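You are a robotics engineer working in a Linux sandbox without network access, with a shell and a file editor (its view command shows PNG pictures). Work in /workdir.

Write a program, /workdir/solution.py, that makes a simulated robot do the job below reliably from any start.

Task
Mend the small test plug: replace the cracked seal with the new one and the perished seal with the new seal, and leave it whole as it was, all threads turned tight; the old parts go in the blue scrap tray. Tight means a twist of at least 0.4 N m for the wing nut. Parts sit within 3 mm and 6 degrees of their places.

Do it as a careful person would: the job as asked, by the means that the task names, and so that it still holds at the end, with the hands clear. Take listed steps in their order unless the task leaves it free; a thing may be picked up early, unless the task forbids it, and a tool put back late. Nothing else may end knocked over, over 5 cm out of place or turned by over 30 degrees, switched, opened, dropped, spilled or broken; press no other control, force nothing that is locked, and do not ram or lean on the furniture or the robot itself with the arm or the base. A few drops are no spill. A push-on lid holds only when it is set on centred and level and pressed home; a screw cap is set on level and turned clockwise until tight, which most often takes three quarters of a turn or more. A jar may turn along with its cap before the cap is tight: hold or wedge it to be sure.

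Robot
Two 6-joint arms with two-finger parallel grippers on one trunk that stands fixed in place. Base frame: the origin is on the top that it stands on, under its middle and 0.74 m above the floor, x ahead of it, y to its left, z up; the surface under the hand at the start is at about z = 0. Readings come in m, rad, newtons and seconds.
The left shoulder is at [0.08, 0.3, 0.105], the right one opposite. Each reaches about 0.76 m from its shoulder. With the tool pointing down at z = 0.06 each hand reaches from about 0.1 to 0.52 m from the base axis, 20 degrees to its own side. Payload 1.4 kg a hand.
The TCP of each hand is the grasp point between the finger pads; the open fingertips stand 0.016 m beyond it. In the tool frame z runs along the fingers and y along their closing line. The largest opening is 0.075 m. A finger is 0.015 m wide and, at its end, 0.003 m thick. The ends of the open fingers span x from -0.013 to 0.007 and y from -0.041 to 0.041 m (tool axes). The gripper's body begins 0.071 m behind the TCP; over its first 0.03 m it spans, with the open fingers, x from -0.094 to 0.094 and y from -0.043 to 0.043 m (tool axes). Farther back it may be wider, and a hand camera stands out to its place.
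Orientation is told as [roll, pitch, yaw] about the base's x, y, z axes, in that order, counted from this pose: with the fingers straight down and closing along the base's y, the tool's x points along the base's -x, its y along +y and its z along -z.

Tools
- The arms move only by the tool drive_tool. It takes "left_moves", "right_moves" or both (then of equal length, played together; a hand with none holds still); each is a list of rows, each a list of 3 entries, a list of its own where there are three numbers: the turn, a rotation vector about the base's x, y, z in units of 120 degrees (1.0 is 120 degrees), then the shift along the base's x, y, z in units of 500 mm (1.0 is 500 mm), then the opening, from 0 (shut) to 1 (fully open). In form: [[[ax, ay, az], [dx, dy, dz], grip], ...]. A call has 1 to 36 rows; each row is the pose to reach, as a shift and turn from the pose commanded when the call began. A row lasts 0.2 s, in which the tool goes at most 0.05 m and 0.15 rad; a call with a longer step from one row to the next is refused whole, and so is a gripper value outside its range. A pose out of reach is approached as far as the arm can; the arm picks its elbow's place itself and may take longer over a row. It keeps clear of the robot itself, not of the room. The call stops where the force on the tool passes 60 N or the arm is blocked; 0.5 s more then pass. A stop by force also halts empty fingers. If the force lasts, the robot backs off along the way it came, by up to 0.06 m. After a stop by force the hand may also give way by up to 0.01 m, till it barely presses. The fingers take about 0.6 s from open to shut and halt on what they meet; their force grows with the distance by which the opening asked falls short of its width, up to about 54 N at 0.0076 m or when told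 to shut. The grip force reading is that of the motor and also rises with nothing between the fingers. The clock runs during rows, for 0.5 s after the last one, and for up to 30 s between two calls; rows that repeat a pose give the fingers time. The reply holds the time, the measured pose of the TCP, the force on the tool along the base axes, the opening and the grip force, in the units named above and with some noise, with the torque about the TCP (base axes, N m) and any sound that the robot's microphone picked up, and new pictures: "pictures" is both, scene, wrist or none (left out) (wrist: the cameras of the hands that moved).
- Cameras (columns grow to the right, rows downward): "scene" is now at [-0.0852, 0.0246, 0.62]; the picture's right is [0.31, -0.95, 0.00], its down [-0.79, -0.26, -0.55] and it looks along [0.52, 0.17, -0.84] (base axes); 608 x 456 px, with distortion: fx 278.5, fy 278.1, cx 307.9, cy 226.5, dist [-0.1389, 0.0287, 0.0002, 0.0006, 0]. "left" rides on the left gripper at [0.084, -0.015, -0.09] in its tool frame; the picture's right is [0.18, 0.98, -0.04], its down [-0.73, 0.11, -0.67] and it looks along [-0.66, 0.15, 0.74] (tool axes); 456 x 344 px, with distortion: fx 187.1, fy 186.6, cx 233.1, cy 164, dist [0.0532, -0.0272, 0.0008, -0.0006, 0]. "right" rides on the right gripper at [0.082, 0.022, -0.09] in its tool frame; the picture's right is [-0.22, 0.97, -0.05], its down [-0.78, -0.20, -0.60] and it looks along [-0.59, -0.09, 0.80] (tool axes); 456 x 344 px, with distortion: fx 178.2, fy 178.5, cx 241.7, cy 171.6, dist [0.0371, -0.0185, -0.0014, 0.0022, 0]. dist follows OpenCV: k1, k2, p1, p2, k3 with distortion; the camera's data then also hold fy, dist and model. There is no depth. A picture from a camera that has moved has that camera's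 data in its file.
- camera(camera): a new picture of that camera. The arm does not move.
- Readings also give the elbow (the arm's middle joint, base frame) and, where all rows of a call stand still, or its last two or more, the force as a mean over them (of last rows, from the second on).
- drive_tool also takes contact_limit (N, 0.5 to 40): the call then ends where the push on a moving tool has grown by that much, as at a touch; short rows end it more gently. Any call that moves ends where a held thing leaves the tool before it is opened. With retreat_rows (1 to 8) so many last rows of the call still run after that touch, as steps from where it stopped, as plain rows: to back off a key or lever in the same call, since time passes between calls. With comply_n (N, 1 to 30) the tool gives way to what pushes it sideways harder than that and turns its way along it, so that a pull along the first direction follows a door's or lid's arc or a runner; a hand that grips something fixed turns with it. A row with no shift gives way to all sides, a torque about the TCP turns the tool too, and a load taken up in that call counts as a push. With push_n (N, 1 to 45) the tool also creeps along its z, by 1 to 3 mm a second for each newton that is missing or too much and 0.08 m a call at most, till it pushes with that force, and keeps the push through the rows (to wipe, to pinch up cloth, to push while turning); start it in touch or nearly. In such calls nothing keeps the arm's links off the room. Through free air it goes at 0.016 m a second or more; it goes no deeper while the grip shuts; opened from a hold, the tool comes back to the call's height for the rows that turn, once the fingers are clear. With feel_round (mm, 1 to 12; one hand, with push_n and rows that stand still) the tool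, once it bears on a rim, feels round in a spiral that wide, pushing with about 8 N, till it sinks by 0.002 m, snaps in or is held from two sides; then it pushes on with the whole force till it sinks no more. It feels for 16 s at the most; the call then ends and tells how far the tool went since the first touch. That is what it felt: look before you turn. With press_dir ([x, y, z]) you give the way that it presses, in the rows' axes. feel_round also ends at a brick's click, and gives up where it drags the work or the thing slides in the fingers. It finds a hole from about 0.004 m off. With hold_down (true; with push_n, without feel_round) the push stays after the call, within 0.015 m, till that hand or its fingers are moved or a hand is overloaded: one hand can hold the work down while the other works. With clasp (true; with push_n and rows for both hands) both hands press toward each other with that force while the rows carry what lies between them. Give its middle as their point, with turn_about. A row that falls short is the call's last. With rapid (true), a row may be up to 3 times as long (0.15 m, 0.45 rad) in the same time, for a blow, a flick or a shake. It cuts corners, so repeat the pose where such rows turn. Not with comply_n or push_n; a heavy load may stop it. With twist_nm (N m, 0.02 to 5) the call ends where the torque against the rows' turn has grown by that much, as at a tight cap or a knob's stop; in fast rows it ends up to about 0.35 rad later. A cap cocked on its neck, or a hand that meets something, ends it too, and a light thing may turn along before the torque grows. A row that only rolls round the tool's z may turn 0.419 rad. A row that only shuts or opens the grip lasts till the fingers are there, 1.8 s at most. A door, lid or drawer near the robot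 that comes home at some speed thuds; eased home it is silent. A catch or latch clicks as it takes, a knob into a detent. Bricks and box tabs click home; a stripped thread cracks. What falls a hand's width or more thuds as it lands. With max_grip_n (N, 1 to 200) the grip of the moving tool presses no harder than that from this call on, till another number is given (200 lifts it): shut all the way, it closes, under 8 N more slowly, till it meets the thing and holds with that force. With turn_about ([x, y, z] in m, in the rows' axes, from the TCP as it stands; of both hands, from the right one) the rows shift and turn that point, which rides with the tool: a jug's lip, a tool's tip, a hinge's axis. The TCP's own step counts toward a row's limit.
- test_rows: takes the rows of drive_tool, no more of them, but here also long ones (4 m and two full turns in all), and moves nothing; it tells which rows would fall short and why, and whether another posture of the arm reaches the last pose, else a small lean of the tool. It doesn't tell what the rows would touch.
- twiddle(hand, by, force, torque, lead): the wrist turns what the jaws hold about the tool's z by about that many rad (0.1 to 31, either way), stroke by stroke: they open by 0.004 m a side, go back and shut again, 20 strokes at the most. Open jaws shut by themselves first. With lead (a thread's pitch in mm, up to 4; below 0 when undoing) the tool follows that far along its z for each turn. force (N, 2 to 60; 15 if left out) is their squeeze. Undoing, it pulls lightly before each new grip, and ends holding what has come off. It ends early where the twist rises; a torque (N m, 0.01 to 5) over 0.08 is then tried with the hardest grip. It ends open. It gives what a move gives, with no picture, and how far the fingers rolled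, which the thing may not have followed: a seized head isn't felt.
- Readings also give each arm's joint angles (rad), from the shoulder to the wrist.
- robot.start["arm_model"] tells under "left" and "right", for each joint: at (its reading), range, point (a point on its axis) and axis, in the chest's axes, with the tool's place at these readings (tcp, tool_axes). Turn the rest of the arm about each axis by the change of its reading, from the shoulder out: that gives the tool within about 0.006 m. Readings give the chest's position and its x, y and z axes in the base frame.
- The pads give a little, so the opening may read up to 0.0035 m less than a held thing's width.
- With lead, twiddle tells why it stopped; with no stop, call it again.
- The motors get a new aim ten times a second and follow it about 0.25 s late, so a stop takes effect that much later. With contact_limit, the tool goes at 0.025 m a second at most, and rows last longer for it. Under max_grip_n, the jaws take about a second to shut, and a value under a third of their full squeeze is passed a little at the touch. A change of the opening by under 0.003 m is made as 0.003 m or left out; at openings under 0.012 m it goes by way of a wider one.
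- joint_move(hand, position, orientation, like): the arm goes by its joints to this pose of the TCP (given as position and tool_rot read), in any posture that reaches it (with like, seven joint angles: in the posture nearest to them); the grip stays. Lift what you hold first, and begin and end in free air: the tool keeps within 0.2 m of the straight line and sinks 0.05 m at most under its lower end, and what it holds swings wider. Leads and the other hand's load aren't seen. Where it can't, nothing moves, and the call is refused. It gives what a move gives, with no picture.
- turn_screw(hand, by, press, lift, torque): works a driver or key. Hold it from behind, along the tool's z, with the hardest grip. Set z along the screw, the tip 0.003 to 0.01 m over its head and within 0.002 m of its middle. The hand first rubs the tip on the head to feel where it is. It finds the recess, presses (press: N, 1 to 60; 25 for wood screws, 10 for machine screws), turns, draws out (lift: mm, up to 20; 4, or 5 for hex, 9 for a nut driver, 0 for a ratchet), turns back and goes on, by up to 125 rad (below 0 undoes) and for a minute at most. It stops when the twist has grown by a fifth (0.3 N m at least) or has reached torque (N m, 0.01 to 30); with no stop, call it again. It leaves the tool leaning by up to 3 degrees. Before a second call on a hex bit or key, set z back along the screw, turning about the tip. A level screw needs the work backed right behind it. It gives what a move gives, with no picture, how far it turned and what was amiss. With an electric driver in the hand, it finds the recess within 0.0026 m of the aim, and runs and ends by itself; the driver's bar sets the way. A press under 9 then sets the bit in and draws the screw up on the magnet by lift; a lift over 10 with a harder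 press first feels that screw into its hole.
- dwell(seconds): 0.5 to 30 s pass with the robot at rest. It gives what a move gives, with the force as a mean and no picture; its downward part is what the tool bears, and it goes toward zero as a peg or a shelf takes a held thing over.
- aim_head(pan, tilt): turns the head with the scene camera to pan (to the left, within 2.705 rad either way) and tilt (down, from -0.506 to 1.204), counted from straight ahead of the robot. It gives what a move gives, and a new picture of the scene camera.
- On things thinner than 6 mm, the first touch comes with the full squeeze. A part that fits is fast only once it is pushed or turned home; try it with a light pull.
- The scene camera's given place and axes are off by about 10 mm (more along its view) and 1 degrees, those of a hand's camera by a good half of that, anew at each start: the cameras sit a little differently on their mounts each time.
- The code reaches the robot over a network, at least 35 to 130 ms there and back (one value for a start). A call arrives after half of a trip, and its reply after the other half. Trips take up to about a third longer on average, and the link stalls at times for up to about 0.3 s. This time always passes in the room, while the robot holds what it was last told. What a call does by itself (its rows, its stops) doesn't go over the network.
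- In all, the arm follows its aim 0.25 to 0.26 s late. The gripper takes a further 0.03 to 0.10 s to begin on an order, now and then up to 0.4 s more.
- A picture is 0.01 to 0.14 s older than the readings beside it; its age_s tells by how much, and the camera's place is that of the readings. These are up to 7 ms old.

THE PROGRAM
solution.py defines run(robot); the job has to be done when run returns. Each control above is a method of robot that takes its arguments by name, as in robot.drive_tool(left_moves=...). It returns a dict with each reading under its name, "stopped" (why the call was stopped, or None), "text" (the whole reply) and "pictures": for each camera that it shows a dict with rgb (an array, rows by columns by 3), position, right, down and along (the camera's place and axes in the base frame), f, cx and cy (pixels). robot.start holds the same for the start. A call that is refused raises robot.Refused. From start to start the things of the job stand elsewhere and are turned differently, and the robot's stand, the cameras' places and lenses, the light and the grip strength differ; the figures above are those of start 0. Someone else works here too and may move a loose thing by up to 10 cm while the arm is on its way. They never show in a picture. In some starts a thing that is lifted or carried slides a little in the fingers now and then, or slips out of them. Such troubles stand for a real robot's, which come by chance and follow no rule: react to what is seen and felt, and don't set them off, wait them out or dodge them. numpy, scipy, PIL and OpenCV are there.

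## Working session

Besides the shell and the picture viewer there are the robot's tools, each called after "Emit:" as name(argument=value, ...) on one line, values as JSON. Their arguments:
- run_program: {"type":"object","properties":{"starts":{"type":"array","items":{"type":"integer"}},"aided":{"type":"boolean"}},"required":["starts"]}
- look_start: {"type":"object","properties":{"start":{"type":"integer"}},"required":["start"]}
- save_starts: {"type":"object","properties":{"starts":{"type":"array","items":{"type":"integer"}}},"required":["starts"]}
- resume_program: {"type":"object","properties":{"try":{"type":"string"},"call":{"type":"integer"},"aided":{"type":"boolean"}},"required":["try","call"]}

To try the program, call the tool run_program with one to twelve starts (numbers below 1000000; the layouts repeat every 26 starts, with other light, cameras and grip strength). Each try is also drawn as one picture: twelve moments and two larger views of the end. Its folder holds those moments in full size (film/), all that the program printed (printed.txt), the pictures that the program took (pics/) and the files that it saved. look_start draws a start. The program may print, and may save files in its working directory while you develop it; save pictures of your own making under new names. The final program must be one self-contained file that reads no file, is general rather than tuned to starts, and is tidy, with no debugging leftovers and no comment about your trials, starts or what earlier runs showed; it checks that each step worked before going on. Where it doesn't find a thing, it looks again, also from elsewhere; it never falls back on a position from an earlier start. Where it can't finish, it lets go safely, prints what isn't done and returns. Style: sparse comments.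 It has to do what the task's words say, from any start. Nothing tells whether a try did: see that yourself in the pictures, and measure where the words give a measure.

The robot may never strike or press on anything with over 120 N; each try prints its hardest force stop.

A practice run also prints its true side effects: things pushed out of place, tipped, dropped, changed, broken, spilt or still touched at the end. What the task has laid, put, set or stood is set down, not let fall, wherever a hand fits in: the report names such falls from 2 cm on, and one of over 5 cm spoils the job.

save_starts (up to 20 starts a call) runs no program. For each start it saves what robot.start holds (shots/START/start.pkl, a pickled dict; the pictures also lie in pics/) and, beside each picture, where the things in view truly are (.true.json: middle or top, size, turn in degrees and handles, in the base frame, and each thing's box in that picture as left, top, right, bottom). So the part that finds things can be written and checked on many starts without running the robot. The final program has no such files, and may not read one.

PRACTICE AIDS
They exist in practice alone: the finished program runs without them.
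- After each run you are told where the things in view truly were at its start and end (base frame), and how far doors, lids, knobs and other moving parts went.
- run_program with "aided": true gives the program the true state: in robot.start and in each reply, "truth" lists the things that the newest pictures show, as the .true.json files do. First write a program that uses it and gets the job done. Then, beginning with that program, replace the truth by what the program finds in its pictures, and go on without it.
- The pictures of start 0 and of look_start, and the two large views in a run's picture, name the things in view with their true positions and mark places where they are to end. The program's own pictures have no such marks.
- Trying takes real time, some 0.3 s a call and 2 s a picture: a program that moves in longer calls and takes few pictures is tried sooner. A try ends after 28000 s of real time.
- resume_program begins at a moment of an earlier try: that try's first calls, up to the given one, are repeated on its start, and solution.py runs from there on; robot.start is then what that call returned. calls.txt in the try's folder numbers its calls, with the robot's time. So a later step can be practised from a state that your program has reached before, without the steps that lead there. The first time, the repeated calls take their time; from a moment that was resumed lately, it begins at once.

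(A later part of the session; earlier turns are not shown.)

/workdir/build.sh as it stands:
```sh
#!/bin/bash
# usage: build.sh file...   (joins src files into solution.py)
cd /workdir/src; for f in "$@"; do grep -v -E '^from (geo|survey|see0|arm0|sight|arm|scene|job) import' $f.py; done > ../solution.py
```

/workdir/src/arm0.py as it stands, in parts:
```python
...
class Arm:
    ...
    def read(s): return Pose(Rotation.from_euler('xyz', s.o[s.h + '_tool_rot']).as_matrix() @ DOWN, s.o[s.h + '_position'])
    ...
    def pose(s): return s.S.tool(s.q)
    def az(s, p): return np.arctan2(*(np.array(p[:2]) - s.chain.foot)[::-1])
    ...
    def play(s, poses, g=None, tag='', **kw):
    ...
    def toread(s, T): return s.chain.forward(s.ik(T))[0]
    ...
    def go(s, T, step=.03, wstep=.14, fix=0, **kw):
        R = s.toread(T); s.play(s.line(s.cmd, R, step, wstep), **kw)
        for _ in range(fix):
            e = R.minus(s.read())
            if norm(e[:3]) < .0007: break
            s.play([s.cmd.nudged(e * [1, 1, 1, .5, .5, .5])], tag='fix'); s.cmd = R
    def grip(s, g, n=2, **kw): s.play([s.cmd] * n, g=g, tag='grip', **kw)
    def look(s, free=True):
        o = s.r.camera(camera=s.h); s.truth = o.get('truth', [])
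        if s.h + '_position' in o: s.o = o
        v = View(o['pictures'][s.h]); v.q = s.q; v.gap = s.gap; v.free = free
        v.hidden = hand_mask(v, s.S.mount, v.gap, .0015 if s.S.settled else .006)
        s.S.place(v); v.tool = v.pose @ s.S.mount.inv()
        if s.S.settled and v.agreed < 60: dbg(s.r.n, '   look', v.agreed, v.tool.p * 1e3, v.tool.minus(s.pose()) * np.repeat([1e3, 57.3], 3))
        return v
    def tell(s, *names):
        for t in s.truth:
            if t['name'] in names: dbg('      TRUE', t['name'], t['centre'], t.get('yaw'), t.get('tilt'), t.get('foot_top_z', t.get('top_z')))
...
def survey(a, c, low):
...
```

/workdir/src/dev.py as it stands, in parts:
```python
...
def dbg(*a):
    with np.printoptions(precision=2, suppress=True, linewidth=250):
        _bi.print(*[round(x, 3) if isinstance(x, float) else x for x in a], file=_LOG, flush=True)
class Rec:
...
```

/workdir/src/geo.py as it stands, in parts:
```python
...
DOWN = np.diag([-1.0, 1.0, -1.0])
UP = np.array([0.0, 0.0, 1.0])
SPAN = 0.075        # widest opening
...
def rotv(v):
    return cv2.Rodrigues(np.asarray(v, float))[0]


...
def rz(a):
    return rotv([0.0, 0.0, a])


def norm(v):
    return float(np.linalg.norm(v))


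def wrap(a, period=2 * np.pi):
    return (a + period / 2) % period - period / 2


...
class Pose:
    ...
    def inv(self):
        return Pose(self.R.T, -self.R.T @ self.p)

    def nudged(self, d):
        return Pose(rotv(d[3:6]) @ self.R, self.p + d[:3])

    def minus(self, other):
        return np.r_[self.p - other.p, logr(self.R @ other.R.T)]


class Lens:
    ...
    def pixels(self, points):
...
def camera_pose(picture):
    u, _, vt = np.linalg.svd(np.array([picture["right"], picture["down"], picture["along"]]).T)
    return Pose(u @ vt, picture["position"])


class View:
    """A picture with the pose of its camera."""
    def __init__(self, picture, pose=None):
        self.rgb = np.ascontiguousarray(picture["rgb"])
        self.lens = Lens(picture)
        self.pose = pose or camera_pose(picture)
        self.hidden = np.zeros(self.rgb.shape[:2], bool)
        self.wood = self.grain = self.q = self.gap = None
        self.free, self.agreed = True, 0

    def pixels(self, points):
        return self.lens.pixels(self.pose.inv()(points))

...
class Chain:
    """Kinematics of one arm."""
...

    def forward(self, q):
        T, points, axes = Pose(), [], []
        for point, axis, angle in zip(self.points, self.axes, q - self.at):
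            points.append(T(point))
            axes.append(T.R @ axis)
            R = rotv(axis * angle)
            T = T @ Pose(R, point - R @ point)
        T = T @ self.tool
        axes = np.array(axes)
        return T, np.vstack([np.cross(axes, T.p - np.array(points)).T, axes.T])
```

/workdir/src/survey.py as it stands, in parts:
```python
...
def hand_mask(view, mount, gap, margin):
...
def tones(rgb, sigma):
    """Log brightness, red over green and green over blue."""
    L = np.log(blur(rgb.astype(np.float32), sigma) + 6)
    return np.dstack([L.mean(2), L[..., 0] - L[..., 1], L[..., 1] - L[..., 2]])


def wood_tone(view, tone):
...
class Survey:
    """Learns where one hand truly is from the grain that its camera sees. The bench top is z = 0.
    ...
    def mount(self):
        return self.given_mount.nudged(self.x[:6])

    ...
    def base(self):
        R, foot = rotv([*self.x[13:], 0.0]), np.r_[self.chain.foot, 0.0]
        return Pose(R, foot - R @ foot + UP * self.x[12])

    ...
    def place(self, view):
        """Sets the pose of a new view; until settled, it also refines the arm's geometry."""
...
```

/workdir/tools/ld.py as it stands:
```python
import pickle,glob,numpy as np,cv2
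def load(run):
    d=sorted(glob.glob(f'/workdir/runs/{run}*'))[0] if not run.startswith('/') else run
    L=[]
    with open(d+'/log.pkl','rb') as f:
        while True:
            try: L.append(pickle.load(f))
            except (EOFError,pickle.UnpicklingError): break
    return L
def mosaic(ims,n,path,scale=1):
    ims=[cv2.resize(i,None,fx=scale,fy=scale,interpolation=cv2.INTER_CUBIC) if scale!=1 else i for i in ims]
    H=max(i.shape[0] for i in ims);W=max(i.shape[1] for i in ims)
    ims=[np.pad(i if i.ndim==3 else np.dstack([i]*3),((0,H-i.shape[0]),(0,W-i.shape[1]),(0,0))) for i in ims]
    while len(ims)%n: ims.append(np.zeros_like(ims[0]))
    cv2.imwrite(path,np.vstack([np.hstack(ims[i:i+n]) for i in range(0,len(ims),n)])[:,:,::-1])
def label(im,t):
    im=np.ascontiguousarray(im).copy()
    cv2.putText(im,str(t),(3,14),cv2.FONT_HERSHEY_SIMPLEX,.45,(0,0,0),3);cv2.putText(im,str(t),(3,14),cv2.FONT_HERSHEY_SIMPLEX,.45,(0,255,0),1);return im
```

View /workdir/view/a.png

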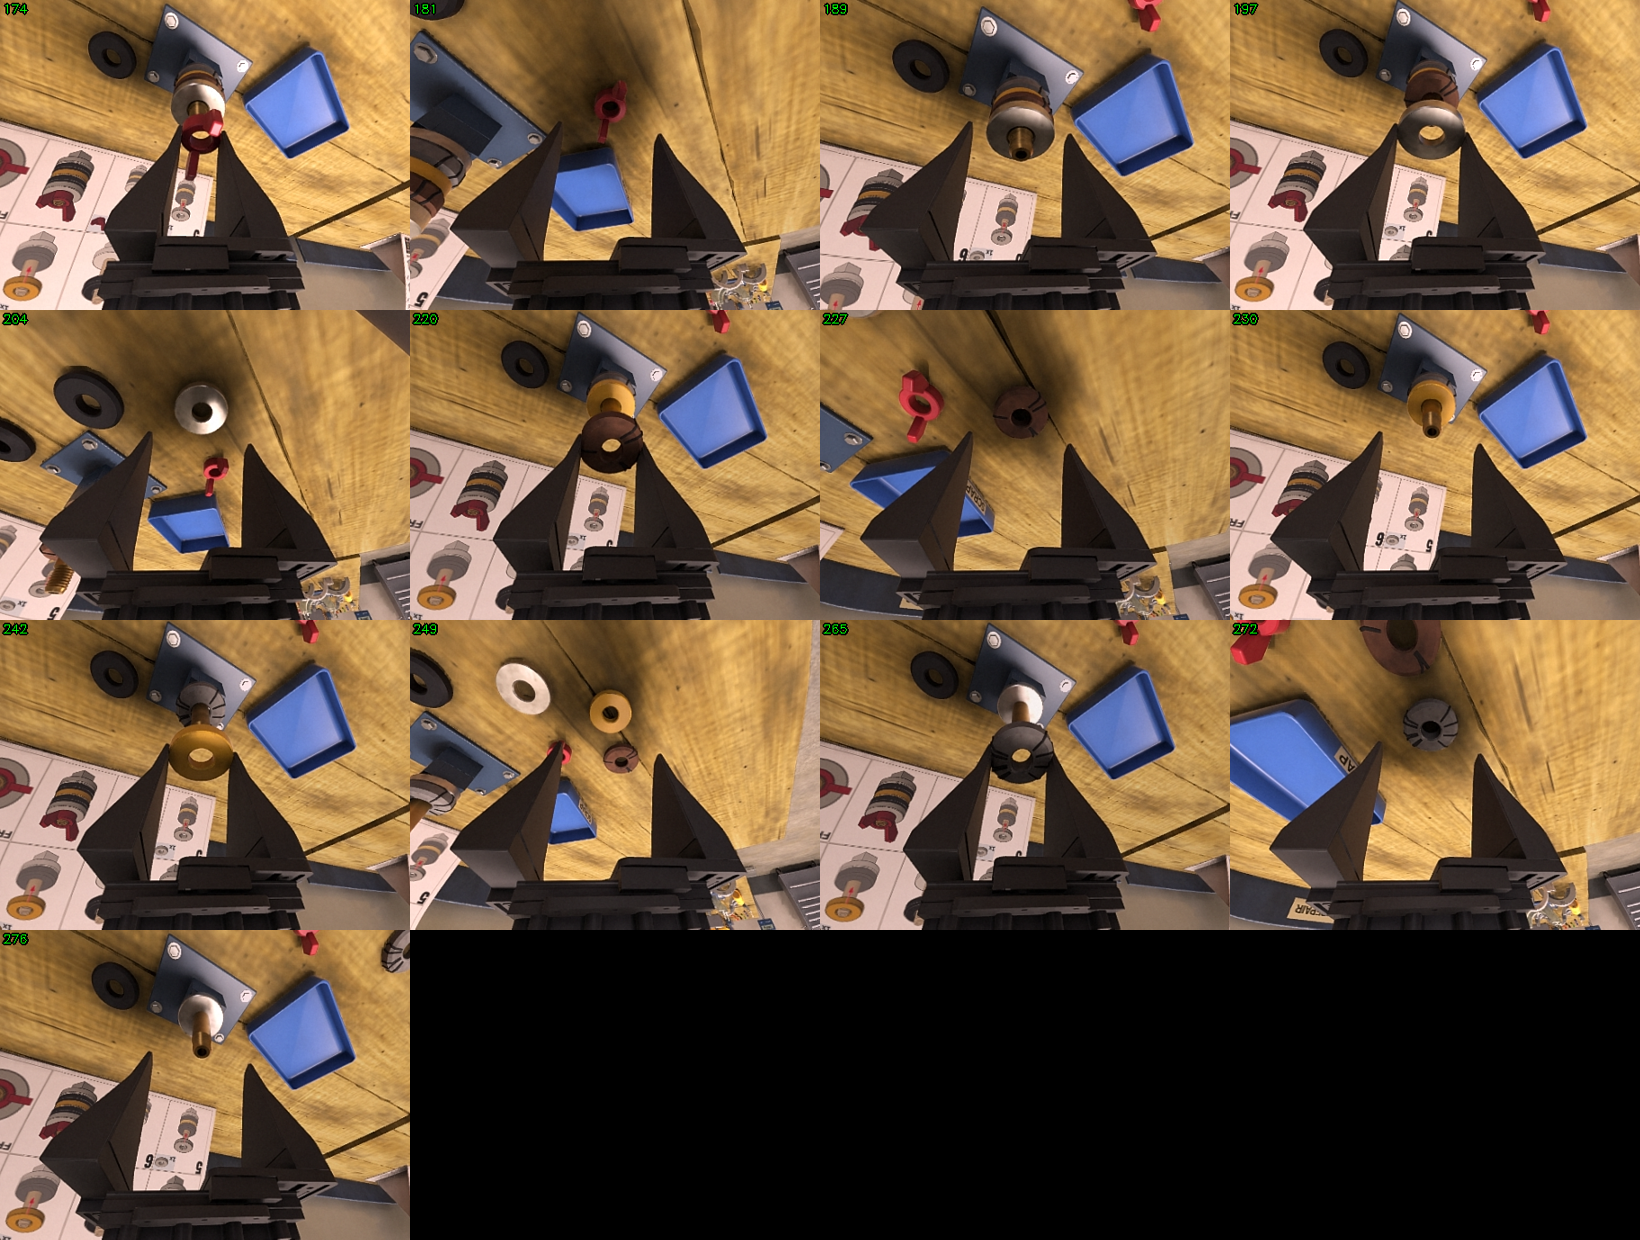

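```bash
cd /workdir && cat > src/e6.py <<'E'
HOLD = np.array([0., 0, .012])
def run(robot):
    st = _pk.load(open('/workdir/runs/007_start0/log.pkl', 'rb'))[2]
    x, top, tau = _pk.load(open('/workdir/runs/007_start0/state.pkl', 'rb')); tau = .26
    robot = Rec(robot); now = robot.start; robot.start = st
    a = Arm(robot, 'left'); a.o = robot.dwell(seconds=.5); a.cmd = a.read(); a.S.x = x; a.S.settled = True
    s = top[2] / .123; az = a.az(top)
    P = lambda z: np.r_[top[:2], z]
    def G(p, yaw, tilt):
        R = rz(yaw) @ rotv([0, -tilt, 0]) @ DOWN
        return Pose(R, p - R @ HOLD)
    hz = lambda: a.pose()(HOLD)[2]
    for name, p, foot, g in (('new seal', (.204, .156), .060, (.05 * s - .004) / SPAN), ('yellow spacer', (.207, .352), .0724, 0.), ('new seal', (.264, .053), .0824, (.05 * s - .006) / SPAN), ('pressure plate', (.196, .258), .0949, 0.)):
        dbg(name)
        p = np.r_[p, 0] + [.002, .0012, 0]; yaw = a.az(p) + (1.3 if g == 0 else 0); t = tau if g else 0.
        a.go(G(p + UP * .14, a.az(p), tau)); a.go(G(p + UP * .1, yaw, t)); a.go(G(p + UP * .05, yaw, t)); a.look()
        a.go(G(p + UP * (.0062 + .007 * t), yaw, t), step=.01, fix=2, tag='at')
        a.grip(g, max_grip_n=20.); a.look()
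        a.go(G(p + UP * .143, yaw, t)); a.go(G(P(.143), az, t), fix=2, tag='over'); a.look(); a.tell(name)
        a.go(G(P(.125), az, t), step=.003, tag='on')
        a.go(G(P(foot * s + .005 + .007 * t), az, t), step=.008, tag='down'); a.tell(name)
        a.grip(1.); a.go(G(P(.143), az, tau)); a.look(); a.tell(name)
    p = np.array([.280, .2892, 0]); yaw = np.radians(-12); tau = 0.
    a.go(G(p + UP * .14, yaw, 0)); a.go(G(p + UP * .007, yaw, 0), step=.015, fix=2, tag='at'); a.grip(0., max_grip_n=45.); a.look()
    a.go(G(p + UP * .143, yaw, 0)); yaw = az + 1.57; a.go(G(P(.143), yaw, 0), fix=2, tag='over'); a.look(); a.tell('wing nut')
    a.go(G(P(.127), yaw, 0), step=.002, tag='on'); a.look(); a.tell('wing nut')
    for k in range(20):
        z = hz()
        a.play([a.toread(G(P(z - .002 - .001 * i / 24), yaw - np.pi * i / 24, tau)) for i in range(1, 25)], tag='turn', twist_nm=.25); a.look(False); a.tell('wing nut', 'test plug body')
        if a.o['stopped']: break
        z = hz(); a.go(G(P(z), yaw - np.pi, tau)); a.play([a.cmd] * 2, g=1.)
        z = [t for t in a.truth if t['name'] == 'wing nut'][0]['foot_top_z'][0] + .0075
        a.play([a.toread(G(P(z), yaw - np.pi * (24 - i) / 24, tau)) for i in range(1, 25)]); a.go(G(P(z), yaw, tau), fix=1)
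        a.grip(0., max_grip_n=200.)
    for k in range(14):
        a.play([Pose(rz(-.035) @ a.cmd.R, a.cmd.p)] * 3, tag='more'); a.look(False); a.tell('wing nut', 'test plug body')
E
./build.sh geo survey see0 dev arm0 e6
```

```text
(no output)
```

Emit:
resume_program(try="007_start0", call=276, aided=true)

```text
start 0: the program ran to its end; ended at 797 s after 213 calls; force stops 0; side effects: tp nut is still touched; picture: runs/008_start0/film.png
truly, at the start (base frame, m): new seal middle [0.264, 0.053, 0.007]; yellow spacer middle [0.318, 0.148, 0.082], turned -139.0 degrees; new seal middle [0.204, 0.156, 0.007]; pressure plate middle [0.318, 0.148, 0.105], turned -139.0 degrees; wing nut middle [0.318, 0.148, 0.127], turned -139.0 degrees; cracked seal middle [0.318, 0.148, 0.07]; perished seal middle [0.318, 0.148, 0.093]; blue scrap tray inside top [0.436, 0.279, 0.004], turned -158.0 degrees; blue scrap tray middle [0.436, 0.279, 0.016], turned -158.0 degrees; test plug body middle [0.318, 0.148, 0.081], turned -139.0 degrees; leaflet middle [0.475, -0.131, 0.137], turned -136.0 degrees
truly, at the end (base frame, m): new seal middle [0.319, 0.149, 0.097]; yellow spacer middle [0.318, 0.148, 0.085], turned 144.0 degrees; new seal middle [0.318, 0.146, 0.073]; pressure plate middle [0.317, 0.148, 0.108], turned -177.0 degrees; wing nut middle [0.318, 0.148, 0.13], turned 174.0 degrees; cracked seal middle [0.347, 0.408, 0.007]; perished seal middle [0.278, 0.378, 0.007]; blue scrap tray inside top [0.436, 0.279, 0.004], turned -158.0 degrees; test plug body middle [0.318, 0.148, 0.083], turned -141.0 degrees; blue scrap tray middle [0.436, 0.279, 0.016], turned -158.0 degrees; leaflet middle [0.475, -0.131, 0.137], turned -136.0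 degrees
```

```bash
cd /workdir && grep -v -E ' grip .*gap 3| at ' runs/008_start0/trace.txt | sed 's/lag \[[^]]* \([^ ]*\) *\]/lag \1/; s/TRUE //; s/test plug //' | cut -c1-150 | awk '/wing nut|body/{printf "%s", $0; next}{printf "\n%s",$0}' | sed 's/  */ /g; s/wing nut \[[^]]*\]/N/; s/body \[[^]]*\]/B/'
```

```text
new seal
5 look 0 [203.06 159.75 65.36] [ 0. 0. 0. -0. -0. 0.]
8 grip [204.2 160.3 17.3] [-45.2 -10.4 -10.1] lag -0.1 F [0.2, -0.2, 1.3] T [0.01, -0.02, -0.02] gap 48.8 2.1
9 look 0 [204.2 160.25 17.26] [ 0. -0. 0. 0. 0. 0.]
11 over [314.3 153.4 150.7] [-31.2 -12.3 -7.2] lag 0.4 F [-2.7, 1.9, -3.4] T [-0.02, -0.05, -0.05] gap 48.8 1.6
14 look 0 [318.39 150.33 154.9 ] [ 0. 0. 0. 0. -0. 0.]
 new seal [0.264, 0.053, 0.007] None None 0.013
 new seal [0.318, 0.147, 0.143] None None 0.15
15 on [318.7 150.2 137.2] [-30.9 -12.7 -7.4] lag F [0.5, -1.0, -0.1] T [0.02, 0.01, 0.02] gap 48.8 1.6
16 down [319. 150.2 84.3] [-30.9 -13.1 -7.6] lag F [-0.2, -0.3, 1.2] T [0.02, 0.01, 0.0] gap 48.8 1.7
 new seal [0.264, 0.053, 0.007] None None 0.013
 new seal [0.318, 0.147, 0.143] None None 0.15
17 grip [318.4 150.9 83.2] [-31. -12.9 -7.5] lag -0.1 F [-0.1, -0.3, 0.3] T [-0.01, -0.01, -0.02] gap 74.9 0.2
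19 look 0 [319.34 150.29 154.18] [ 0. 0. 0. -0. -0. -0.]
 new seal [0.264, 0.053, 0.007] None None 0.013
 new seal [0.319, 0.147, 0.07] None None 0.077
yellow spacer
23 look 0 [210.8 353.22 64.26] [-0. 0. 0. 0. 0. -0.]
26 grip [208.8 351.4 17. ] [94.1 0.3 -0.1] lag F [-2.6, -0.5, 0.9] T [0.03, -0.09, -0.02] gap 49.5 16.2
27 look 0 [208.79 351.42 16.98] [ 0. 0. 0. 0. 0. -0.]
29 over [319.7 147.8 153.4] [-29.9 -0. 0.1] lag -0.2 F [-3.5, 1.5, -2.1] T [-0.09, -0.03, -0.01] gap 49.5 16.2
32 look 0 [319.85 149.3 155.71] [ 0. 0. 0. 0. 0. -0.]
 yellow spacer [0.319, 0.147, 0.143] 152.0 0 [0.138, 0.148]
33 on [319.7 149.3 139.3] [-30.2 0.1 0.3] lag 0.1 F [1.5, -1.0, 0.8] T [0.02, 0.05, 0.03] gap 49.5 16.4
34 down [318.1 149. 94.8] [-30. 0.2 0.1] lag F [-2.4, 1.0, -0.7] T [0.03, -0.01, 0.02] gap 49.5 16.1
 yellow spacer [0.319, 0.147, 0.143] 152.0 0 [0.138, 0.148]
35 grip [318.7 149.9 94.8] [-29.8 0.2 0. ] lag -0.2 F [0.7, -0.4, 0.8] T [0.0, -0.01, -0.01] gap 74.5 0.1
37 look 0 [316.66 150.76 155.18] [ 0. 0. 0. -0. -0. -0.]
 yellow spacer [0.317, 0.148, 0.082] 152.0 0 [0.077, 0.088]
new seal
41 look 0 [264.46 56.1 65.77] [ 0. -0. 0. 0. -0. -0.]
44 grip [264. 56.8 17.6] [-51.2 -9.5 -11.5] lag 0.2 F [-0.7, -0.5, 0.7] T [0.03, -0.01, 0.01] gap 47.2 4.0
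45 look 0 [263.97 56.83 17.56] [ 0. -0. 0. 0. -0. -0.]
47 over [317. 152.3 150.3] [-30.8 -12.5 -7.3] lag F [0.2, -1.8, -0.3] T [0.03, -0.02, 0.04] gap 47.2 3.8
50 look 0 [317.14 151.04 154.34] [ 0. 0. 0. -0. -0. 0.]
 new seal [0.319, 0.148, 0.144] None None 0.15
 new seal [0.319, 0.147, 0.07] None None 0.077
51 on [317.6 151. 138.7] [-31.1 -12.7 -7.3] lag 0.1 F [1.4, -1.2, 1.5] T [0.01, 0.04, -0.03] gap 47.2 3.0
52 down [316.7 151.3 107.3] [-31. -12.7 -7.4] lag 0.1 F [1.2, -0.5, 0.2] T [-0.01, 0.02, -0.02] gap 47.2 3.5
 new seal [0.319, 0.148, 0.144] None None 0.15
 new seal [0.319, 0.147, 0.07] None None 0.077
53 grip [317.1 150.9 107.8] [-31.1 -12.7 -7.6] lag 0.1 F [0.4, 0.5, 0.0] T [0.01, 0.02, 0.0] gap 74.9 0.0
55 look 0 [318.01 149.98 157.13] [ 0. 0. 0. 0. -0. 0.]
 new seal [0.319, 0.148, 0.094] None None 0.101
 new seal [0.318, 0.146, 0.07] None None 0.077
pressure plate
59 look 0 [199.48 259.35 66.05] [ 0. 0. 0. -0. 0. -0.]
63 grip [197.3 259.3 16.4] [57.9 0.3 -0.1] lag 0.1 F [1.0, -1.4, -0.8] T [0.06, 0.03, 0.07] gap 51.9 16.3
64 look 0 [197.34 259.31 16.38] [ 0. 0. 0. -0. -0. 0.]
66 over [321.4 149.4 152.1] [-29.6 -0.1 0. ] lag -0.3 F [-2.1, 1.0, -2.1] T [0.01, 0.0, -0.02] gap 51.9 16.3
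68 look 0 [319.31 149.28 154.28] [ 0. 0. 0. 0. -0. -0.]
 pressure plate [0.318, 0.147, 0.142] -173.0 0 [0.137, 0.147]
69 on [319.4 149.1 136.1] [-30.4 0.4 0.2] lag 0.4 F [3.8, -0.3, 0.0] T [0.0, 0.05, -0.02] gap 51.9 15.5
70 down [318.4 149.4 118. ] [-30.4 0.2 0.2] lag 0.4 F [-0.8, 0.6, -1.7] T [-0.02, 0.01, -0.05] gap 52.3 16.6
 pressure plate [0.318, 0.147, 0.142] -173.0 0 [0.137, 0.147]
71 grip [317.9 150. 118.1] [-30.3 0.4 0.2] lag 0.3 F [0.7, 0.5, -0.1] T [0.02, -0.05, 0.0] gap 74.9 0.0
73 look 0 [315.9 151.19 157.73] [ 0. 0. 0. -0. -0. 0.]
 pressure plate [0.317, 0.148, 0.106] -172.0 0 [0.101, 0.112]
78 look 0 [279.12 289.74 17.2 ] [ 0. 0. 0. 0. -0. -0.]
80 over [319.5 152.3 151.8] [59.9 0.4 0.3] lag F [-0.7, 1.4, -2.5] T [-0.04, -0.03, -0.07] gap 30.4 42.4
82 look 0 [319.86 149.53 154.47] [ 0. 0. 0. 0. -0. 0.] N 60.0 0 [0.136, 0.17]
83 on [319.1 148.4 142.5] [59.6 0.3 -0.2] lag 0.3 F [0.2, 0.3, 3.3] T [0.0, -0.18, 0.0] gap 30.4 42.0
84 look 0 [319.14 148.37 142.55] [0. 0. 0. 0. 0. 0.] N 60.0 0 [0.125, 0.159]
85 turn [320.2 149.9 141.3] [-119.3 0.2 0.5] lag -0.7 F [0.8, 0.5, 0.7] T [-0.11, -0.03, 0.07] gap 30.4 42.4
86 look 0 [320.18 149.93 141.27] [ 0. -0. 0. -0. -0. -0.] N -119.0 0 [0.124, 0.158] B -141.0 0 [0.032, 0.13]
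93 turn [320.1 150.1 142.1] [-119.3 0.3 0.2] lag -0.9 F [-0.9, 1.2, -0.3] T [-0.08, -0.17, 0.02] gap 30.4 54.1
94 look 0 [320.1 150.07 142.12] [ 0. -0. 0. -0. 0. 0.] N 63.0 0 [0.123, 0.157] B -141.0 0 [0.032, 0.13]
101 turn [320.6 151.2 141.1] [-118.9 -0. -0. ] lag -1.1 F [-2.3, 0.4, 2.7] T [-0.08, -0.1, 0.09] gap 30.4 53.7
102 look 0 [320.58 151.21 141.06] [ 0. -0. 0. -0. -0. -0.] N -116.0 0 [0.122, 0.156] B -141.0 0 [0.032, 0.13]
108 turn [320.1 151.1 140. ] [-119. 0.1 0.2] lag F [0.3, -0.4, 3.8] T [-0.05, 0.1, 0.07] gap 30.4 54.1
109 look 0 [320.09 151.06 140.05] [ 0. -0. 0. -0. 0. 0.] N 65.0 0 [0.121, 0.154] B -141.0 0 [0.032, 0.13]
115 turn [320.6 150.8 138.4] [-118.9 0.2 0. ] lag -1.1 F [-2.0, 0.4, 0.4] T [-0.08, -0.18, 0.05] gap 30.4 54.0
116 look 0 [320.56 150.84 138.37] [ 0. -0. 0. -0. 0. 0.] N -114.0 0 [0.12, 0.154] B -141.0 0 [0.032, 0.13]
123 turn [319.7 150. 138.1] [-119.3 0.4 0.2] lag -0.9 F [-0.2, 0.9, 1.7] T [-0.1, -0.2, 0.08] gap 30.4 54.0
124 look 0 [319.7 150.01 138.07] [ 0. -0. 0. -0. 0. -0.] N 67.0 0 [0.119, 0.152] B -141.0 0 [0.032, 0.13]
131 turn [319.8 149.9 137. ] [-119. -0. -0.2] lag -1.1 F [-0.9, -0.2, 0.3] T [-0.03, -0.09, 0.05] gap 30.4 54.3
132 look 0 [319.83 149.89 136.98] [ 0. -0. 0. -0. -0. 0.] N -112.0 0 [0.118, 0.151] B -141.0 0 [0.032, 0.13]
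139 turn [320.4 150.2 136.9] [-119. 0.5 0.2] lag -1.1 F [-0.7, -0.9, 1.5] T [-0.03, -0.09, 0.02] gap 30.4 53.5
140 look 0 [320.42 150.21 136.95] [ 0. -0. 0. 0. -0. -0.] N 69.0 0 [0.117, 0.15] B -141.0 0 [0.032, 0.13]
146 turn [320.5 149.1 136.5] [-119.1 0.4 -0.2] lag F [1.1, -1.4, 2.2] T [0.0, -0.06, 0.07] gap 30.4 53.3
147 look 0 [320.54 149.09 136.51] [ 0. -0. 0. -0. -0. -0.] N -110.0 1 [0.116, 0.15] B -141.0 0 [0.032, 0.13]
154 turn [320.3 149.6 134.5] [-119.1 0.2 0. ] lag F [1.7, -0.9, 2.7] T [-0.08, -0.04, 0.04] gap 30.4 54.4
155 look 0 [320.3 149.57 134.52] [ 0. -0. 0. -0. -0. -0.] N 72.0 0 [0.114, 0.148] B -141.0 0 [0.032, 0.13]
162 turn [319.7 149.8 132.1] [-119.1 0.4 -0.2] lag F [1.9, -2.6, 3.3] T [0.0, -0.1, 0.04] gap 30.4 54.0
163 look 0 [319.66 149.82 132.15] [ 0. -0. 0. -0. 0. -0.] N -107.0 0 [0.113, 0.147] B -141.0 0 [0.032, 0.13]
170 turn [319.9 150. 131.1] [-119.3 0.1 -0. ] lag -0.9 F [1.7, -1.9, 0.8] T [-0.03, -0.17, 0.05] gap 30.4 53.5
171 look 0 [319.87 149.97 131.15] [ 0. -0. 0. -0. -0. -0.] N 73.0 0 [0.112, 0.146] B -141.0 0 [0.032, 0.13]
177 turn [319.6 150.2 131.2] [-119.5 0.1 -0. ] lag -0.6 F [2.7, -1.4, 1.9] T [0.13, 0.11, 0.08] gap 30.4 54.2
178 look 0 [319.61 150.2 131.21] [ 0. -0. 0. -0. -0. 0.] N -106.0 0 [0.111, 0.145] B -141.0 0 [0.032, 0.13]
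184 turn [319. 149.7 130. ] [-13.4 -0. -0.5] lag -106.7 F [-0.2, -0.6, 0.0] T [0.04, 0.01, 0.02] gap 30.4 54.4 stopped in row 11 (left hand): the 
185 look 0 [318.98 149.7 130. ] [ 0. 0. 0. -0. 0. -0.] N -179.0 0 [0.111, 0.145] B -139.0 0 [0.032, 0.13]
186 more [318.8 150.1 130. ] [-15.1 -0.1 -0.4] lag -0.2 F [-0.3, 0.3, 0.0] T [0.03, 0.0, 0.08] gap 30.4 53.6
187 look 0 [318.82 150.11 129.96] [ 0. 0. 0. 0. 0. -0.] N 179.0 0 [0.111, 0.145] B -140.0 0 [0.032, 0.13]
188 more [318.4 150.6 130. ] [-15.9 0. -0.3] lag -1.4 F [-0.3, 0.9, 0.4] T [0.13, -0.02, 0.3] gap 30.4 54.5
189 look 0 [318.4 150.62 130.04] [ 0. 0. 0. 0. -0. -0.] N 179.0 0 [0.111, 0.145] B -141.0 0 [0.032, 0.13]
190 more [318.7 150.1 130.1] [-17.4 -0.1 -0.4] lag F [0.0, 0.3, 1.8] T [0.11, 0.01, 0.36] gap 30.4 54.3
191 look 0 [318.7 150.13 130.15] [ 0. 0. 0. -0. -0. -0.] N 177.0 0 [0.111, 0.145] B -141.0 0 [0.032, 0.13]
192 more [318.6 150.5 130.1] [-19.2 -0.1 -0.4] lag -2.2 F [0.2, 0.6, 2.1] T [0.12, 0.04, 0.35] gap 30.4 54.5
193 look 0 [318.64 150.52 130.13] [ 0. 0. 0. -0. -0. -0.] N 176.0 0 [0.111, 0.145] B -141.0 0 [0.032, 0.13]
194 more [318.2 150. 130.8] [-20.3 -0.1 -0.1] lag F [1.0, 0.2, 1.9] T [0.09, -0.01, 0.57] gap 30.4 54.2
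195 look 0 [318.18 149.96 130.75] [ 0. 0. 0. -0. -0. -0.] N 174.0 0 [0.111, 0.145] B -141.0 0 [0.032, 0.13]
196 more [318.5 149.5 130.5] [-20.8 0.1 0. ] lag -4.5 F [-0.7, 0.5, 1.2] T [0.06, -0.02, 0.74] gap 30.4 54.4
197 look 0 [318.48 149.47 130.52] [0. 0. 0. 0. 0. 0.] N 174.0 0 [0.111, 0.145] B -141.0 0 [0.032, 0.13]
198 more [318.3 149.5 130.8] [-22.5 0. -0. ] lag -4.9 F [0.8, 0.3, 3.9] T [0.05, -0.08, 0.73] gap 30.4 53.9
199 look 0 [318.26 149.46 130.79] [ 0. 0. 0. 0. 0. -0.] N 174.0 0 [0.111, 0.145] B -141.0 0 [0.032, 0.13]
200 more [318.4 149.2 130.9] [-25.5 -0. -0. ] lag -4.1 F [-0.3, 0.2, 1.3] T [0.0, -0.08, 0.72] gap 30.4 53.6
201 look 0 [318.43 149.21 130.91] [ 0. 0. 0. -0. -0. -0.] N 174.0 0 [0.111, 0.145] B -141.0 0 [0.032, 0.13]
202 more [319.1 149.5 130.8] [-27.5 -0.1 -0.1] lag -3.9 F [-0.8, -0.9, 5.7] T [-0.05, 0.0, 0.59] gap 30.4 53.8
203 look 0 [319.05 149.5 130.81] [ 0. 0. 0. -0. 0. -0.] N 174.0 0 [0.111, 0.145] B -141.0 0 [0.032, 0.13]
204 more [319.3 149.5 131.5] [-29.7 -0.1 -0.2] lag -3.8 F [0.0, -0.3, 5.7] T [0.03, -0.07, 0.52] gap 30.4 53.7
205 look 0 [319.26 149.52 131.51] [ 0. 0. 0. 0. -0. 0.] N 174.0 0 [0.112, 0.146] B -141.0 0 [0.033, 0.131]
206 more [318.8 149.7 131.9] [-30.7 -0.1 -0.1] lag -4.7 F [1.5, 0.9, 7.3] T [-0.01, -0.01, 0.73] gap 30.4 53.8
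207 look 0 [318.78 149.7 131.87] [ 0. 0. 0. 0. 0. -0.] N 174.0 0 [0.113, 0.147] B -141.0 0 [0.034, 0.132]
208 more [318.8 149.3 132.3] [-31.5 -0.1 -0.2] lag F [0.0, -0.1, 6.4] T [-0.05, -0.07, 0.92] gap 30.4 54.0
209 look 0 [318.83 149.34 132.33] [0. 0. 0. 0. 0. 0.] N 174.0 0 [0.113, 0.147] B -141.0 0 [0.034, 0.132]
210 more [318.8 149.2 132.3] [-32. -0.2 -0.1] lag -7.4 F [1.0, -0.6, 5.6] T [-0.16, 0.04, 1.16] gap 30.8 54.2
211 look 0 [318.77 149.22 132.32] [ 0. 0. 0. 0. -0. -0.] N 174.0 0 [0.113, 0.147] B -141.0 0 [0.034, 0.132]
212 more [318.5 149.2 132.4] [-32.5 -0.2 -0.2] lag -9.1 F [1.8, -0.3, 5.5] T [-0.28, 0.08, 1.47] gap 30.8 54.1
213 look 0 [318.47 149.21 132.42] [ 0. 0. 0. 0. -0. -0.] N 174.0 0 [0.113, 0.147] B -141.0 0 [0.034, 0.132]
```

```bash
cd /workdir/tools && cat > sh.py <<'E'
import sys,json,glob,pickle;sys.path.insert(0,'/workdir/src')
from ld import *
def shot(s):
    T={};seals=[]
    for f in glob.glob(f'/workdir/shots/{s}/**/*.true.json',recursive=True):
        d=json.load(open(f)); d=d if isinstance(d,list) else d.get('things',d)
        for t in d:
            if t['name']=='new seal':
                if t['centre'] not in seals: seals.append(t['centre'])
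            else: T[t['name']]=t
    return pickle.load(open(f'/workdir/shots/{s}/start.pkl','rb')),T,np.array(seals)
E
python3 - <<'E'
from sh import *
from survey import *
np.set_printoptions(precision=2,suppress=True,linewidth=200)
R={k:[] for k in('wood','tray','plate','seal','nut')}
for s in range(40):
    st,T,seals=shot(s);v=View(st['pictures']['scene']);t=tones(v.rgb,.6);w=wood_tone(v,t)
    def at(P): p=v.pixels(np.array(P)).round().astype(int).reshape(-1,2);return t[p[:,1],p[:,0]]
    g=np.array([[x,y,0] for x in np.linspace(-1,1,15) for y in np.linspace(-1,1,15)])
    R['wood'].append(w)
    a=at(T['blue scrap tray']['centre']+g*.04);b=-a[:,1]-a[:,2];R['tray'].append(np.median(a[b>np.median(b)],0))
    c=np.array(T['wing nut']['centre']);a=at(c*[1,1,0]+g*.04);b=-a[:,1]-a[:,2];R['plate'].append(np.median(a[b>np.median(b)],0))
    a=at(c+g*.03);R['nut'].append(np.median(a[a[:,1]>np.percentile(a[:,1],90)],0))
    a=at(seals[0]+g*.035);R['seal'].append(np.median(a[a[:,0]<np.percentile(a[:,0],30)],0))
for k,a in R.items():
    a=np.array(a);a=np.c_[a,a[:,1]+a[:,2]];print(k,*np.percentile(a,[0,10,50,90,100],axis=0))
a=np.array(R['seal'])-R['wood'];print(np.percentile(a[:,0],[0,50,100]))
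L=load('008_start0');print({k for l in L for k in l[2] if not k.startswith(('left_','right_'))}); print([l[2]['stopped'] for l in L if l[2].get('stopped')])
print([np.round(shot(s)[0][h+'_position'],2).tolist() for s in (8,19,20,24) for h in('left','right')])
E
```

```text
wood [4.6  0.06 0.17 0.46] [4.77 0.14 0.27 0.53] [4.97 0.21 0.43 0.63] [5.15 0.31 0.61 0.8 ] [5.23 0.38 0.89 1.04]
tray [ 4.13 -0.55 -0.5  -0.91] [ 4.49 -0.45 -0.39 -0.78] [ 4.87 -0.35 -0.27 -0.64] [ 5.07 -0.26 -0.18 -0.5 ] [ 5.32 -0.2  -0.12 -0.41]
plate [ 3.67 -0.36 -0.31 -0.52] [ 3.83 -0.23 -0.18 -0.38] [ 4.2  -0.14 -0.09 -0.22] [ 4.6  -0.06  0.02 -0.09] [4.91 0.01 0.07 0.  ]
seal [ 3.58  0.04 -0.01  0.13] [3.75 0.07 0.08 0.19] [4.08 0.12 0.18 0.29] [4.29 0.22 0.3  0.5 ] [4.6  0.58 0.47 1.06]
nut [ 3.56  0.72 -0.14  0.82] [ 3.62  0.75 -0.06  0.91] [3.89 0.97 0.34 1.3 ] [4.27 1.27 0.75 1.88] [4.52 1.53 1.   2.1 ]
[-1.22 -0.9  -0.57]
{'taken', 'pictures', 'chest position', 't', 'head pan, tilt', 'stopped in row 11 (left hand)', 'text', "left joints allow a turn about the tool's z of", 'arm_model', 'stopped', 'truth', 'chest axes'}
['stopped in row 11 (left hand): the torque grew by the amount asked; the commanded pose is now the measured one']
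[[0.4, 0.3, 0.12], [0.39, -0.22, 0.13], [0.4, 0.3, 0.15], [0.39, -0.22, 0.13], [0.31, 0.3, 0.13], [0.4, -0.3, 0.12], [0.4, 0.3, 0.13], [0.31, -0.3, 0.18]]
```

```bash
cd /workdir && cat > src/arm.py <<'E'
from survey import *


HOLD = np.array([0.0, 0.0, 0.012])      # where the axis of a held part passes between the pads


class Trouble(Exception):
    """The job can't go on."""


class Slipped(Trouble):
    """A step failed and may be tried again."""


class Rig:
    """The robot with its newest readings."""

    def __init__(self, robot):
        self.robot, self.state = robot, dict(robot.start)

    def call(self, control, **arguments):
        reply = getattr(self.robot, control)(**arguments)
        self.state.update(reply)
        return reply


def grasp(point, yaw, tilt):
    """Tool pose with upright pads round a point; the fingers lean forward by tilt."""
    R = rz(yaw) @ rotv([0.0, -tilt, 0.0]) @ DOWN
    return Pose(R, point - R @ HOLD)


def tip_depth(tilt):
    return 0.0044 * np.cos(tilt) + 0.007 * abs(np.sin(tilt))


def raised(pose, height):
    return Pose(pose.R, pose.p + UP * height)


class Arm:
    def __init__(self, rig, name):
        self.rig, self.name = rig, name
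        self.chain = Chain(rig.state["arm_model"][name], np.array(rig.state["chest position"]) * UP)
        picture = rig.call("camera", camera=name)["pictures"][name]
        self.survey = Survey(self.chain, self.reading.inv() @ camera_pose(picture))
        self.command, self.opening = self.reading, 1.0

    def read(self, key):
        return np.array(self.rig.state[f"{self.name}_{key}"])

    @property
    def reading(self):
        return Pose(Rotation.from_euler("xyz", self.read("tool_rot")).as_matrix() @ DOWN, self.read("position"))

    @property
    def q(self):
        return self.read("joint angles")[self.chain.use]

    @property
    def gap(self):
        return float(self.read("finger_gap"))

    @property
    def pose(self):
        return self.survey.tool(self.q)

    def azimuth(self, point):
        return np.arctan2(point[1] - self.chain.foot[1], point[0] - self.chain.foot[0])

    def radius(self, points):
        return np.linalg.norm(points[..., :2] - self.chain.foot, axis=-1)

    def polar(self, radius, azimuth, z):
        return np.r_[self.chain.foot + radius * np.array([np.cos(azimuth), np.sin(azimuth)]), z]

    def solve(self, pose):
        """Joint readings for a pose, whatever their limits; None beyond the arm's length."""
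        azimuth = self.azimuth(pose.p)
        roll = wrap(np.arctan2(-pose.R[0, 1], pose.R[1, 1]) - azimuth)
        q = np.array([azimuth * self.chain.axes[0, 2], 0.2, 1.5, 1.2, np.pi / 2, roll])
        goal = self.survey.base.inv() @ pose
        for _ in range(25):
            tool, J = self.chain.forward(q)
            error = goal.minus(tool)
            if np.abs(error).max() < 1e-4:
                return q - self.survey.x[6:12]
            step = np.linalg.solve(J.T @ J + 1e-5 * np.eye(6), J.T @ error)
            q = q + step / max(1.0, np.abs(step).max() / 0.4)
        return None

    def beyond(self, pose, margin=0.03):
        """How far a pose would take the joints past their limits."""
        q = self.solve(pose)
        if q is None:
            return 0.3
        return float(np.maximum(self.chain.limits[:, 0] - q, q - self.chain.limits[:, 1]).max() + margin)

    def leaned(self, pose, most=0.9):
        """The pose, leaning outward as far as the wrist needs; None if that isn't enough."""
        point, azimuth, lean = pose(HOLD), self.azimuth(pose.p), 0.0
        while lean <= most:
            R = rotv([lean * np.sin(azimuth), -lean * np.cos(azimuth), 0.0]) @ pose.R
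            excess = self.beyond(Pose(R, point - R @ HOLD))
            if excess <= 0:
                return Pose(R, point - R @ HOLD)
            lean += 0.5 * excess + 0.004
        return None

    def _motor_pose(self, pose):
        q = self.solve(pose)
        if q is None:
            raise Slipped("a pose is out of reach")
        return self.chain.forward(q)[0]

    def _rows(self, poses):
        steps = [pose.minus(self.command) for pose in poses]
        rows = [[(d[3:] / np.radians(120)).tolist(), (d[:3] / 0.5).tolist(), self.opening] for d in steps]
        return {f"{self.name}_moves": rows}

    def _play(self, poses, pace=0.03, **options):
        """Runs through poses as the motors read them; tells why it stopped, if it did."""
        rows, last = [], self.command
        for pose in poses:
            d = pose.minus(last)
            n = max(1, int(np.ceil(max(norm(d[:3]) / pace, norm(d[3:]) / 0.145))))
            rows += [last.nudged(d * i / n) for i in range(1, n + 1)]
            last = pose
        for first in range(0, len(rows), 36):
            part = rows[first:first + 36]
            reply = self.rig.call("drive_tool", **self._rows(part), **options)
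            stop = reply["stopped"] or ("out of reach" if "out of reach" in reply["text"] else None)
            self.command = self.reading if stop else part[-1]
            if stop:
                return stop
        return None

    def follow(self, poses, **options):
        return self._play([self._motor_pose(pose) for pose in poses], **options)

    def swing(self, angles):
        stop = self._play([self.chain.forward(q)[0] for q in angles], pace=0.04)
        if stop:
            raise Slipped(stop)

    def move(self, pose, pace=0.015, within=None):
        """Goes in a straight line, then creeps to within a distance; returns what is left to go."""
        goal = self._motor_pose(pose)
        stop = self._play([goal], pace)
        for _ in range(4 if within else 0):
            error = goal.minus(self.reading)
            if stop or norm(error[:3]) < within or norm(self.command.p - goal.p) > 0.012:
                break
            stop = self._play([self.command.nudged(np.r_[np.clip(0.9 * error[:3], -0.005, 0.005),
                                                         np.clip(0.5 * error[3:], -0.03, 0.03)])])
        if stop:
            raise Slipped(stop)
        left = goal.p - self.reading.p
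        if within and norm(left) < 0.002:
            self.command = goal     # what was added to the command is the arm's sag here
        return left

    def grip(self, gap, force=200.0):
        self.opening = float(np.clip(gap / SPAN, 0, 1))
        self._play([self.command] * 2, max_grip_n=force)

    def admits(self, pose):
        """Whether the robot lets the hand go there, clear of its own body."""
        above = self.leaned(grasp(self.polar(0.28, self.azimuth(pose.p), 0.12), self.azimuth(pose.p), 0.0))
        reply = self.rig.call("test_rows", **self._rows([self._motor_pose(p) for p in (above, pose)]))
        return "fall short" not in reply["text"]

    def look(self, free=True):
        view = View(self.rig.call("camera", camera=self.name)["pictures"][self.name])
        view.q, view.gap, view.free = self.q, self.gap, free
        view.hidden = hand_mask(view, self.survey.mount, view.gap, 0.0015 if self.survey.settled else 0.006)
        self.survey.place(view)
        view.tool = view.pose @ self.survey.mount.inv()
        return view

    def links(self):
        """Points along the arm, from its foot to the TCP."""
        joints = self.chain.joints(self.q)
        return np.vstack([np.r_[self.chain.foot, 0.0], joints, self.reading.p])
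E
python3 - <<'E'
import re
p='/workdir/src/geo.py';s=open(p).read()
s=s.replace('''    def forward(self, q):
        T, points, axes = Pose(), [], []
''','''    def _walk(self, q):
        T, points, axes = Pose(), [], []
''').replace('''        T = T @ self.tool
        axes = np.array(axes)
        return T, np.vstack([np.cross(axes, T.p - np.array(points)).T, axes.T])
''','''        return T @ self.tool, np.array(points), np.array(axes)

    def joints(self, q):
        return self._walk(q)[1]

    def forward(self, q):
        T, points, axes = self._walk(q)
        return T, np.vstack([np.cross(axes, T.p - points).T, axes.T])
''').replace("self.wood = self.grain = self.q = self.gap = None","self.wood = self.grain = self.q = self.gap = self.tool = None")
open(p,'w').write(s)
E
cat > src/e7.py <<'E'
def run(robot):
    rig = Rig(Rec(robot)); arms = [Arm(rig, h) for h in ('left', 'right')]
    for a in arms:
        az = a.azimuth(a.pose.p); r = a.radius(a.pose.p)
        a.move(a.leaned(grasp(a.polar(max(r - .04, .2), az, .18), az, 0.)), .03)
        a.move(a.leaned(grasp(a.polar(.19, az, .18), az, 0.)), .03)
        dbg(a.q, a.links())
    dbg(rig.call('aim_head', pan=.1, tilt=1.0)['text'][-300:])
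    a = arms[0]
    if abs(robot.start['pictures']['scene']['f'] - 278.5) < .2:
        for tilt in (-.4, -.2, 0, .25):
            for roll in (0, .8, 1.57, 2, -.8, -1.57, -2):
                out = ''
                for r in (.07, .09, .11, .13, .15, .17, .19, .21):
                    T = grasp(a.polar(r, -.5, .007), roll - .5, tilt)
                    out += 'j' if a.beyond(T) > 0 else '.' if a.admits(T) else 'x'
                dbg(tilt, roll, out)
        dbg(rig.state['text'])
E
./build.sh geo survey arm dev e7
```

```text
(no output)
```

Emit:
run_program(starts=[0,8,20,23], aided=true)

```text
start 0: the program ran to its end; ended at 39 s after 226 calls; force stops 0; side effects: none; picture: runs/009_start0/film.png
truly, at the start (base frame, m): new seal middle [0.264, 0.053, 0.007]; yellow spacer middle [0.318, 0.148, 0.082], turned -139.0 degrees; new seal middle [0.204, 0.156, 0.007]; pressure plate middle [0.318, 0.148, 0.105], turned -139.0 degrees; wing nut middle [0.318, 0.148, 0.127], turned -139.0 degrees; cracked seal middle [0.318, 0.148, 0.07]; perished seal middle [0.318, 0.148, 0.093]; blue scrap tray inside top [0.436, 0.279, 0.004], turned -158.0 degrees; blue scrap tray middle [0.436, 0.279, 0.016], turned -158.0 degrees; test plug body middle [0.318, 0.148, 0.081], turned -139.0 degrees; leaflet middle [0.475, -0.131, 0.137], turned -136.0 degrees
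truly, at the end (base frame, m): new seal middle [0.264, 0.053, 0.007]; yellow spacer middle [0.318, 0.148, 0.082], turned -139.0 degrees; new seal middle [0.204, 0.156, 0.007]; pressure plate middle [0.318, 0.148, 0.105], turned -139.0 degrees; wing nut middle [0.318, 0.148, 0.127], turned -139.0 degrees; cracked seal middle [0.318, 0.148, 0.07]; perished seal middle [0.318, 0.148, 0.093]; blue scrap tray inside top [0.436, 0.279, 0.004], turned -158.0 degrees; test plug body middle [0.318, 0.148, 0.081], turned -139.0 degrees; blue scrap tray middle [0.436, 0.279, 0.016], turned -158.0 degrees; leaflet middle [0.475, -0.131, 0.137], turned -136.0 degrees

start 8: the program ran to its end; ended at 6 s after 7 calls; force stops 0; side effects: none; picture: runs/009_start8/film.png
truly, at the start (base frame, m): new seal middle [0.119, 0.059, 0.005]; yellow spacer middle [0.344, -0.061, 0.07], turned -175.0 degrees; new seal middle [0.343, 0.052, 0.005]; pressure plate middle [0.344, -0.061, 0.091], turned -175.0 degrees; wing nut middle [0.344, -0.061, 0.111], turned -175.0 degrees; cracked seal middle [0.344, -0.061, 0.06]; perished seal middle [0.344, -0.061, 0.081]; blue scrap tray inside top [0.583, 0.009, 0.003], turned -140.0 degrees; leaflet middle [0.377, -0.35, 0.124], turned -174.0 degrees; test plug body middle [0.344, -0.061, 0.07], turned -175.0 degrees; blue scrap tray middle [0.583, 0.009, 0.014], turned -140.0 degrees
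truly, at the end (base frame, m): new seal middle [0.119, 0.059, 0.005]; yellow spacer middle [0.344, -0.061, 0.07], turned -175.0 degrees; new seal middle [0.343, 0.052, 0.005]; pressure plate middle [0.344, -0.061, 0.091], turned -175.0 degrees; wing nut middle [0.344, -0.061, 0.111], turned -175.0 degrees; cracked seal middle [0.344, -0.061, 0.06]; perished seal middle [0.344, -0.061, 0.081]; blue scrap tray inside top [0.583, 0.009, 0.003], turned -140.0 degrees; leaflet middle [0.377, -0.35, 0.124], turned -174.0 degrees; test plug body middle [0.344, -0.061, 0.07], turned -175.0 degrees

start 20: the program ran to its end; ended at 6 s after 7 calls; force stops 0; side effects: none; picture: runs/009_start20/film.png
truly, at the start (base frame, m): new seal middle [0.347, -0.214, -0.002]; yellow spacer middle [0.34, -0.037, 0.074], turned -44.0 degrees; new seal middle [0.454, -0.064, -0.002]; pressure plate middle [0.34, -0.037, 0.097], turned -44.0 degrees; wing nut middle [0.34, -0.037, 0.12], turned -44.0 degrees; cracked seal middle [0.34, -0.036, 0.062]; perished seal middle [0.34, -0.036, 0.086]; blue scrap tray inside top [0.258, 0.166, -0.005], turned -34.0 degrees; blue scrap tray middle [0.258, 0.166, 0.005], turned -34.0 degrees; test plug body middle [0.34, -0.037, 0.073], turned -44.0 degrees; leaflet middle [0.573, 0.175, 0.133], turned -45.0 degrees
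truly, at the end (base frame, m): new seal middle [0.347, -0.214, -0.002]; yellow spacer middle [0.34, -0.037, 0.074], turned -44.0 degrees; new seal middle [0.454, -0.064, -0.002]; pressure plate middle [0.34, -0.037, 0.097], turned -44.0 degrees; wing nut middle [0.34, -0.037, 0.12], turned -44.0 degrees; cracked seal middle [0.34, -0.036, 0.062]; perished seal middle [0.34, -0.036, 0.086]; blue scrap tray inside top [0.258, 0.166, -0.005], turned -34.0 degrees; blue scrap tray middle [0.258, 0.166, 0.005], turned -34.0 degrees; test plug body middle [0.34, -0.037, 0.073], turned -44.0 degrees; leaflet middle [0.573, 0.175, 0.133], turned -45.0 degrees

start 23: the program ran to its end; ended at 7 s after 7 calls; force stops 0; side effects: none; picture: runs/009_start23/film.png
truly, at the start (base frame, m): new seal middle [0.262, -0.148, 0.001]; yellow spacer middle [0.315, -0.017, 0.078], turned -83.0 degrees; new seal middle [0.269, -0.267, 0.001]; pressure plate middle [0.315, -0.017, 0.102], turned -83.0 degrees; wing nut middle [0.315, -0.017, 0.124], turned -83.0 degrees; cracked seal middle [0.316, -0.017, 0.065]; perished seal middle [0.316, -0.017, 0.09]; blue scrap tray inside top [0.228, 0.238, -0.002], turned -63.0 degrees; blue scrap tray middle [0.228, 0.238, 0.009], turned -63.0 degrees; test plug body middle [0.315, -0.017, 0.076], turned -83.0 degrees; leaflet middle [0.585, 0.019, 0.125], turned -91.0 degrees
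truly, at the end (base frame, m): new seal middle [0.262, -0.148, 0.001]; yellow spacer middle [0.315, -0.017, 0.078], turned -83.0 degrees; new seal middle [0.269, -0.267, 0.001]; pressure plate middle [0.315, -0.017, 0.102], turned -83.0 degrees; wing nut middle [0.315, -0.017, 0.124], turned -83.0 degrees; cracked seal middle [0.316, -0.017, 0.065]; perished seal middle [0.316, -0.017, 0.09]; blue scrap tray inside top [0.228, 0.238, -0.002], turned -63.0 degrees; blue scrap tray middle [0.228, 0.238, 0.009], turned -63.0 degrees; test plug body middle [0.315, -0.017, 0.076], turned -83.0 degrees; leaflet middle [0.585, 0.019, 0.125], turned -91.0 degrees
```

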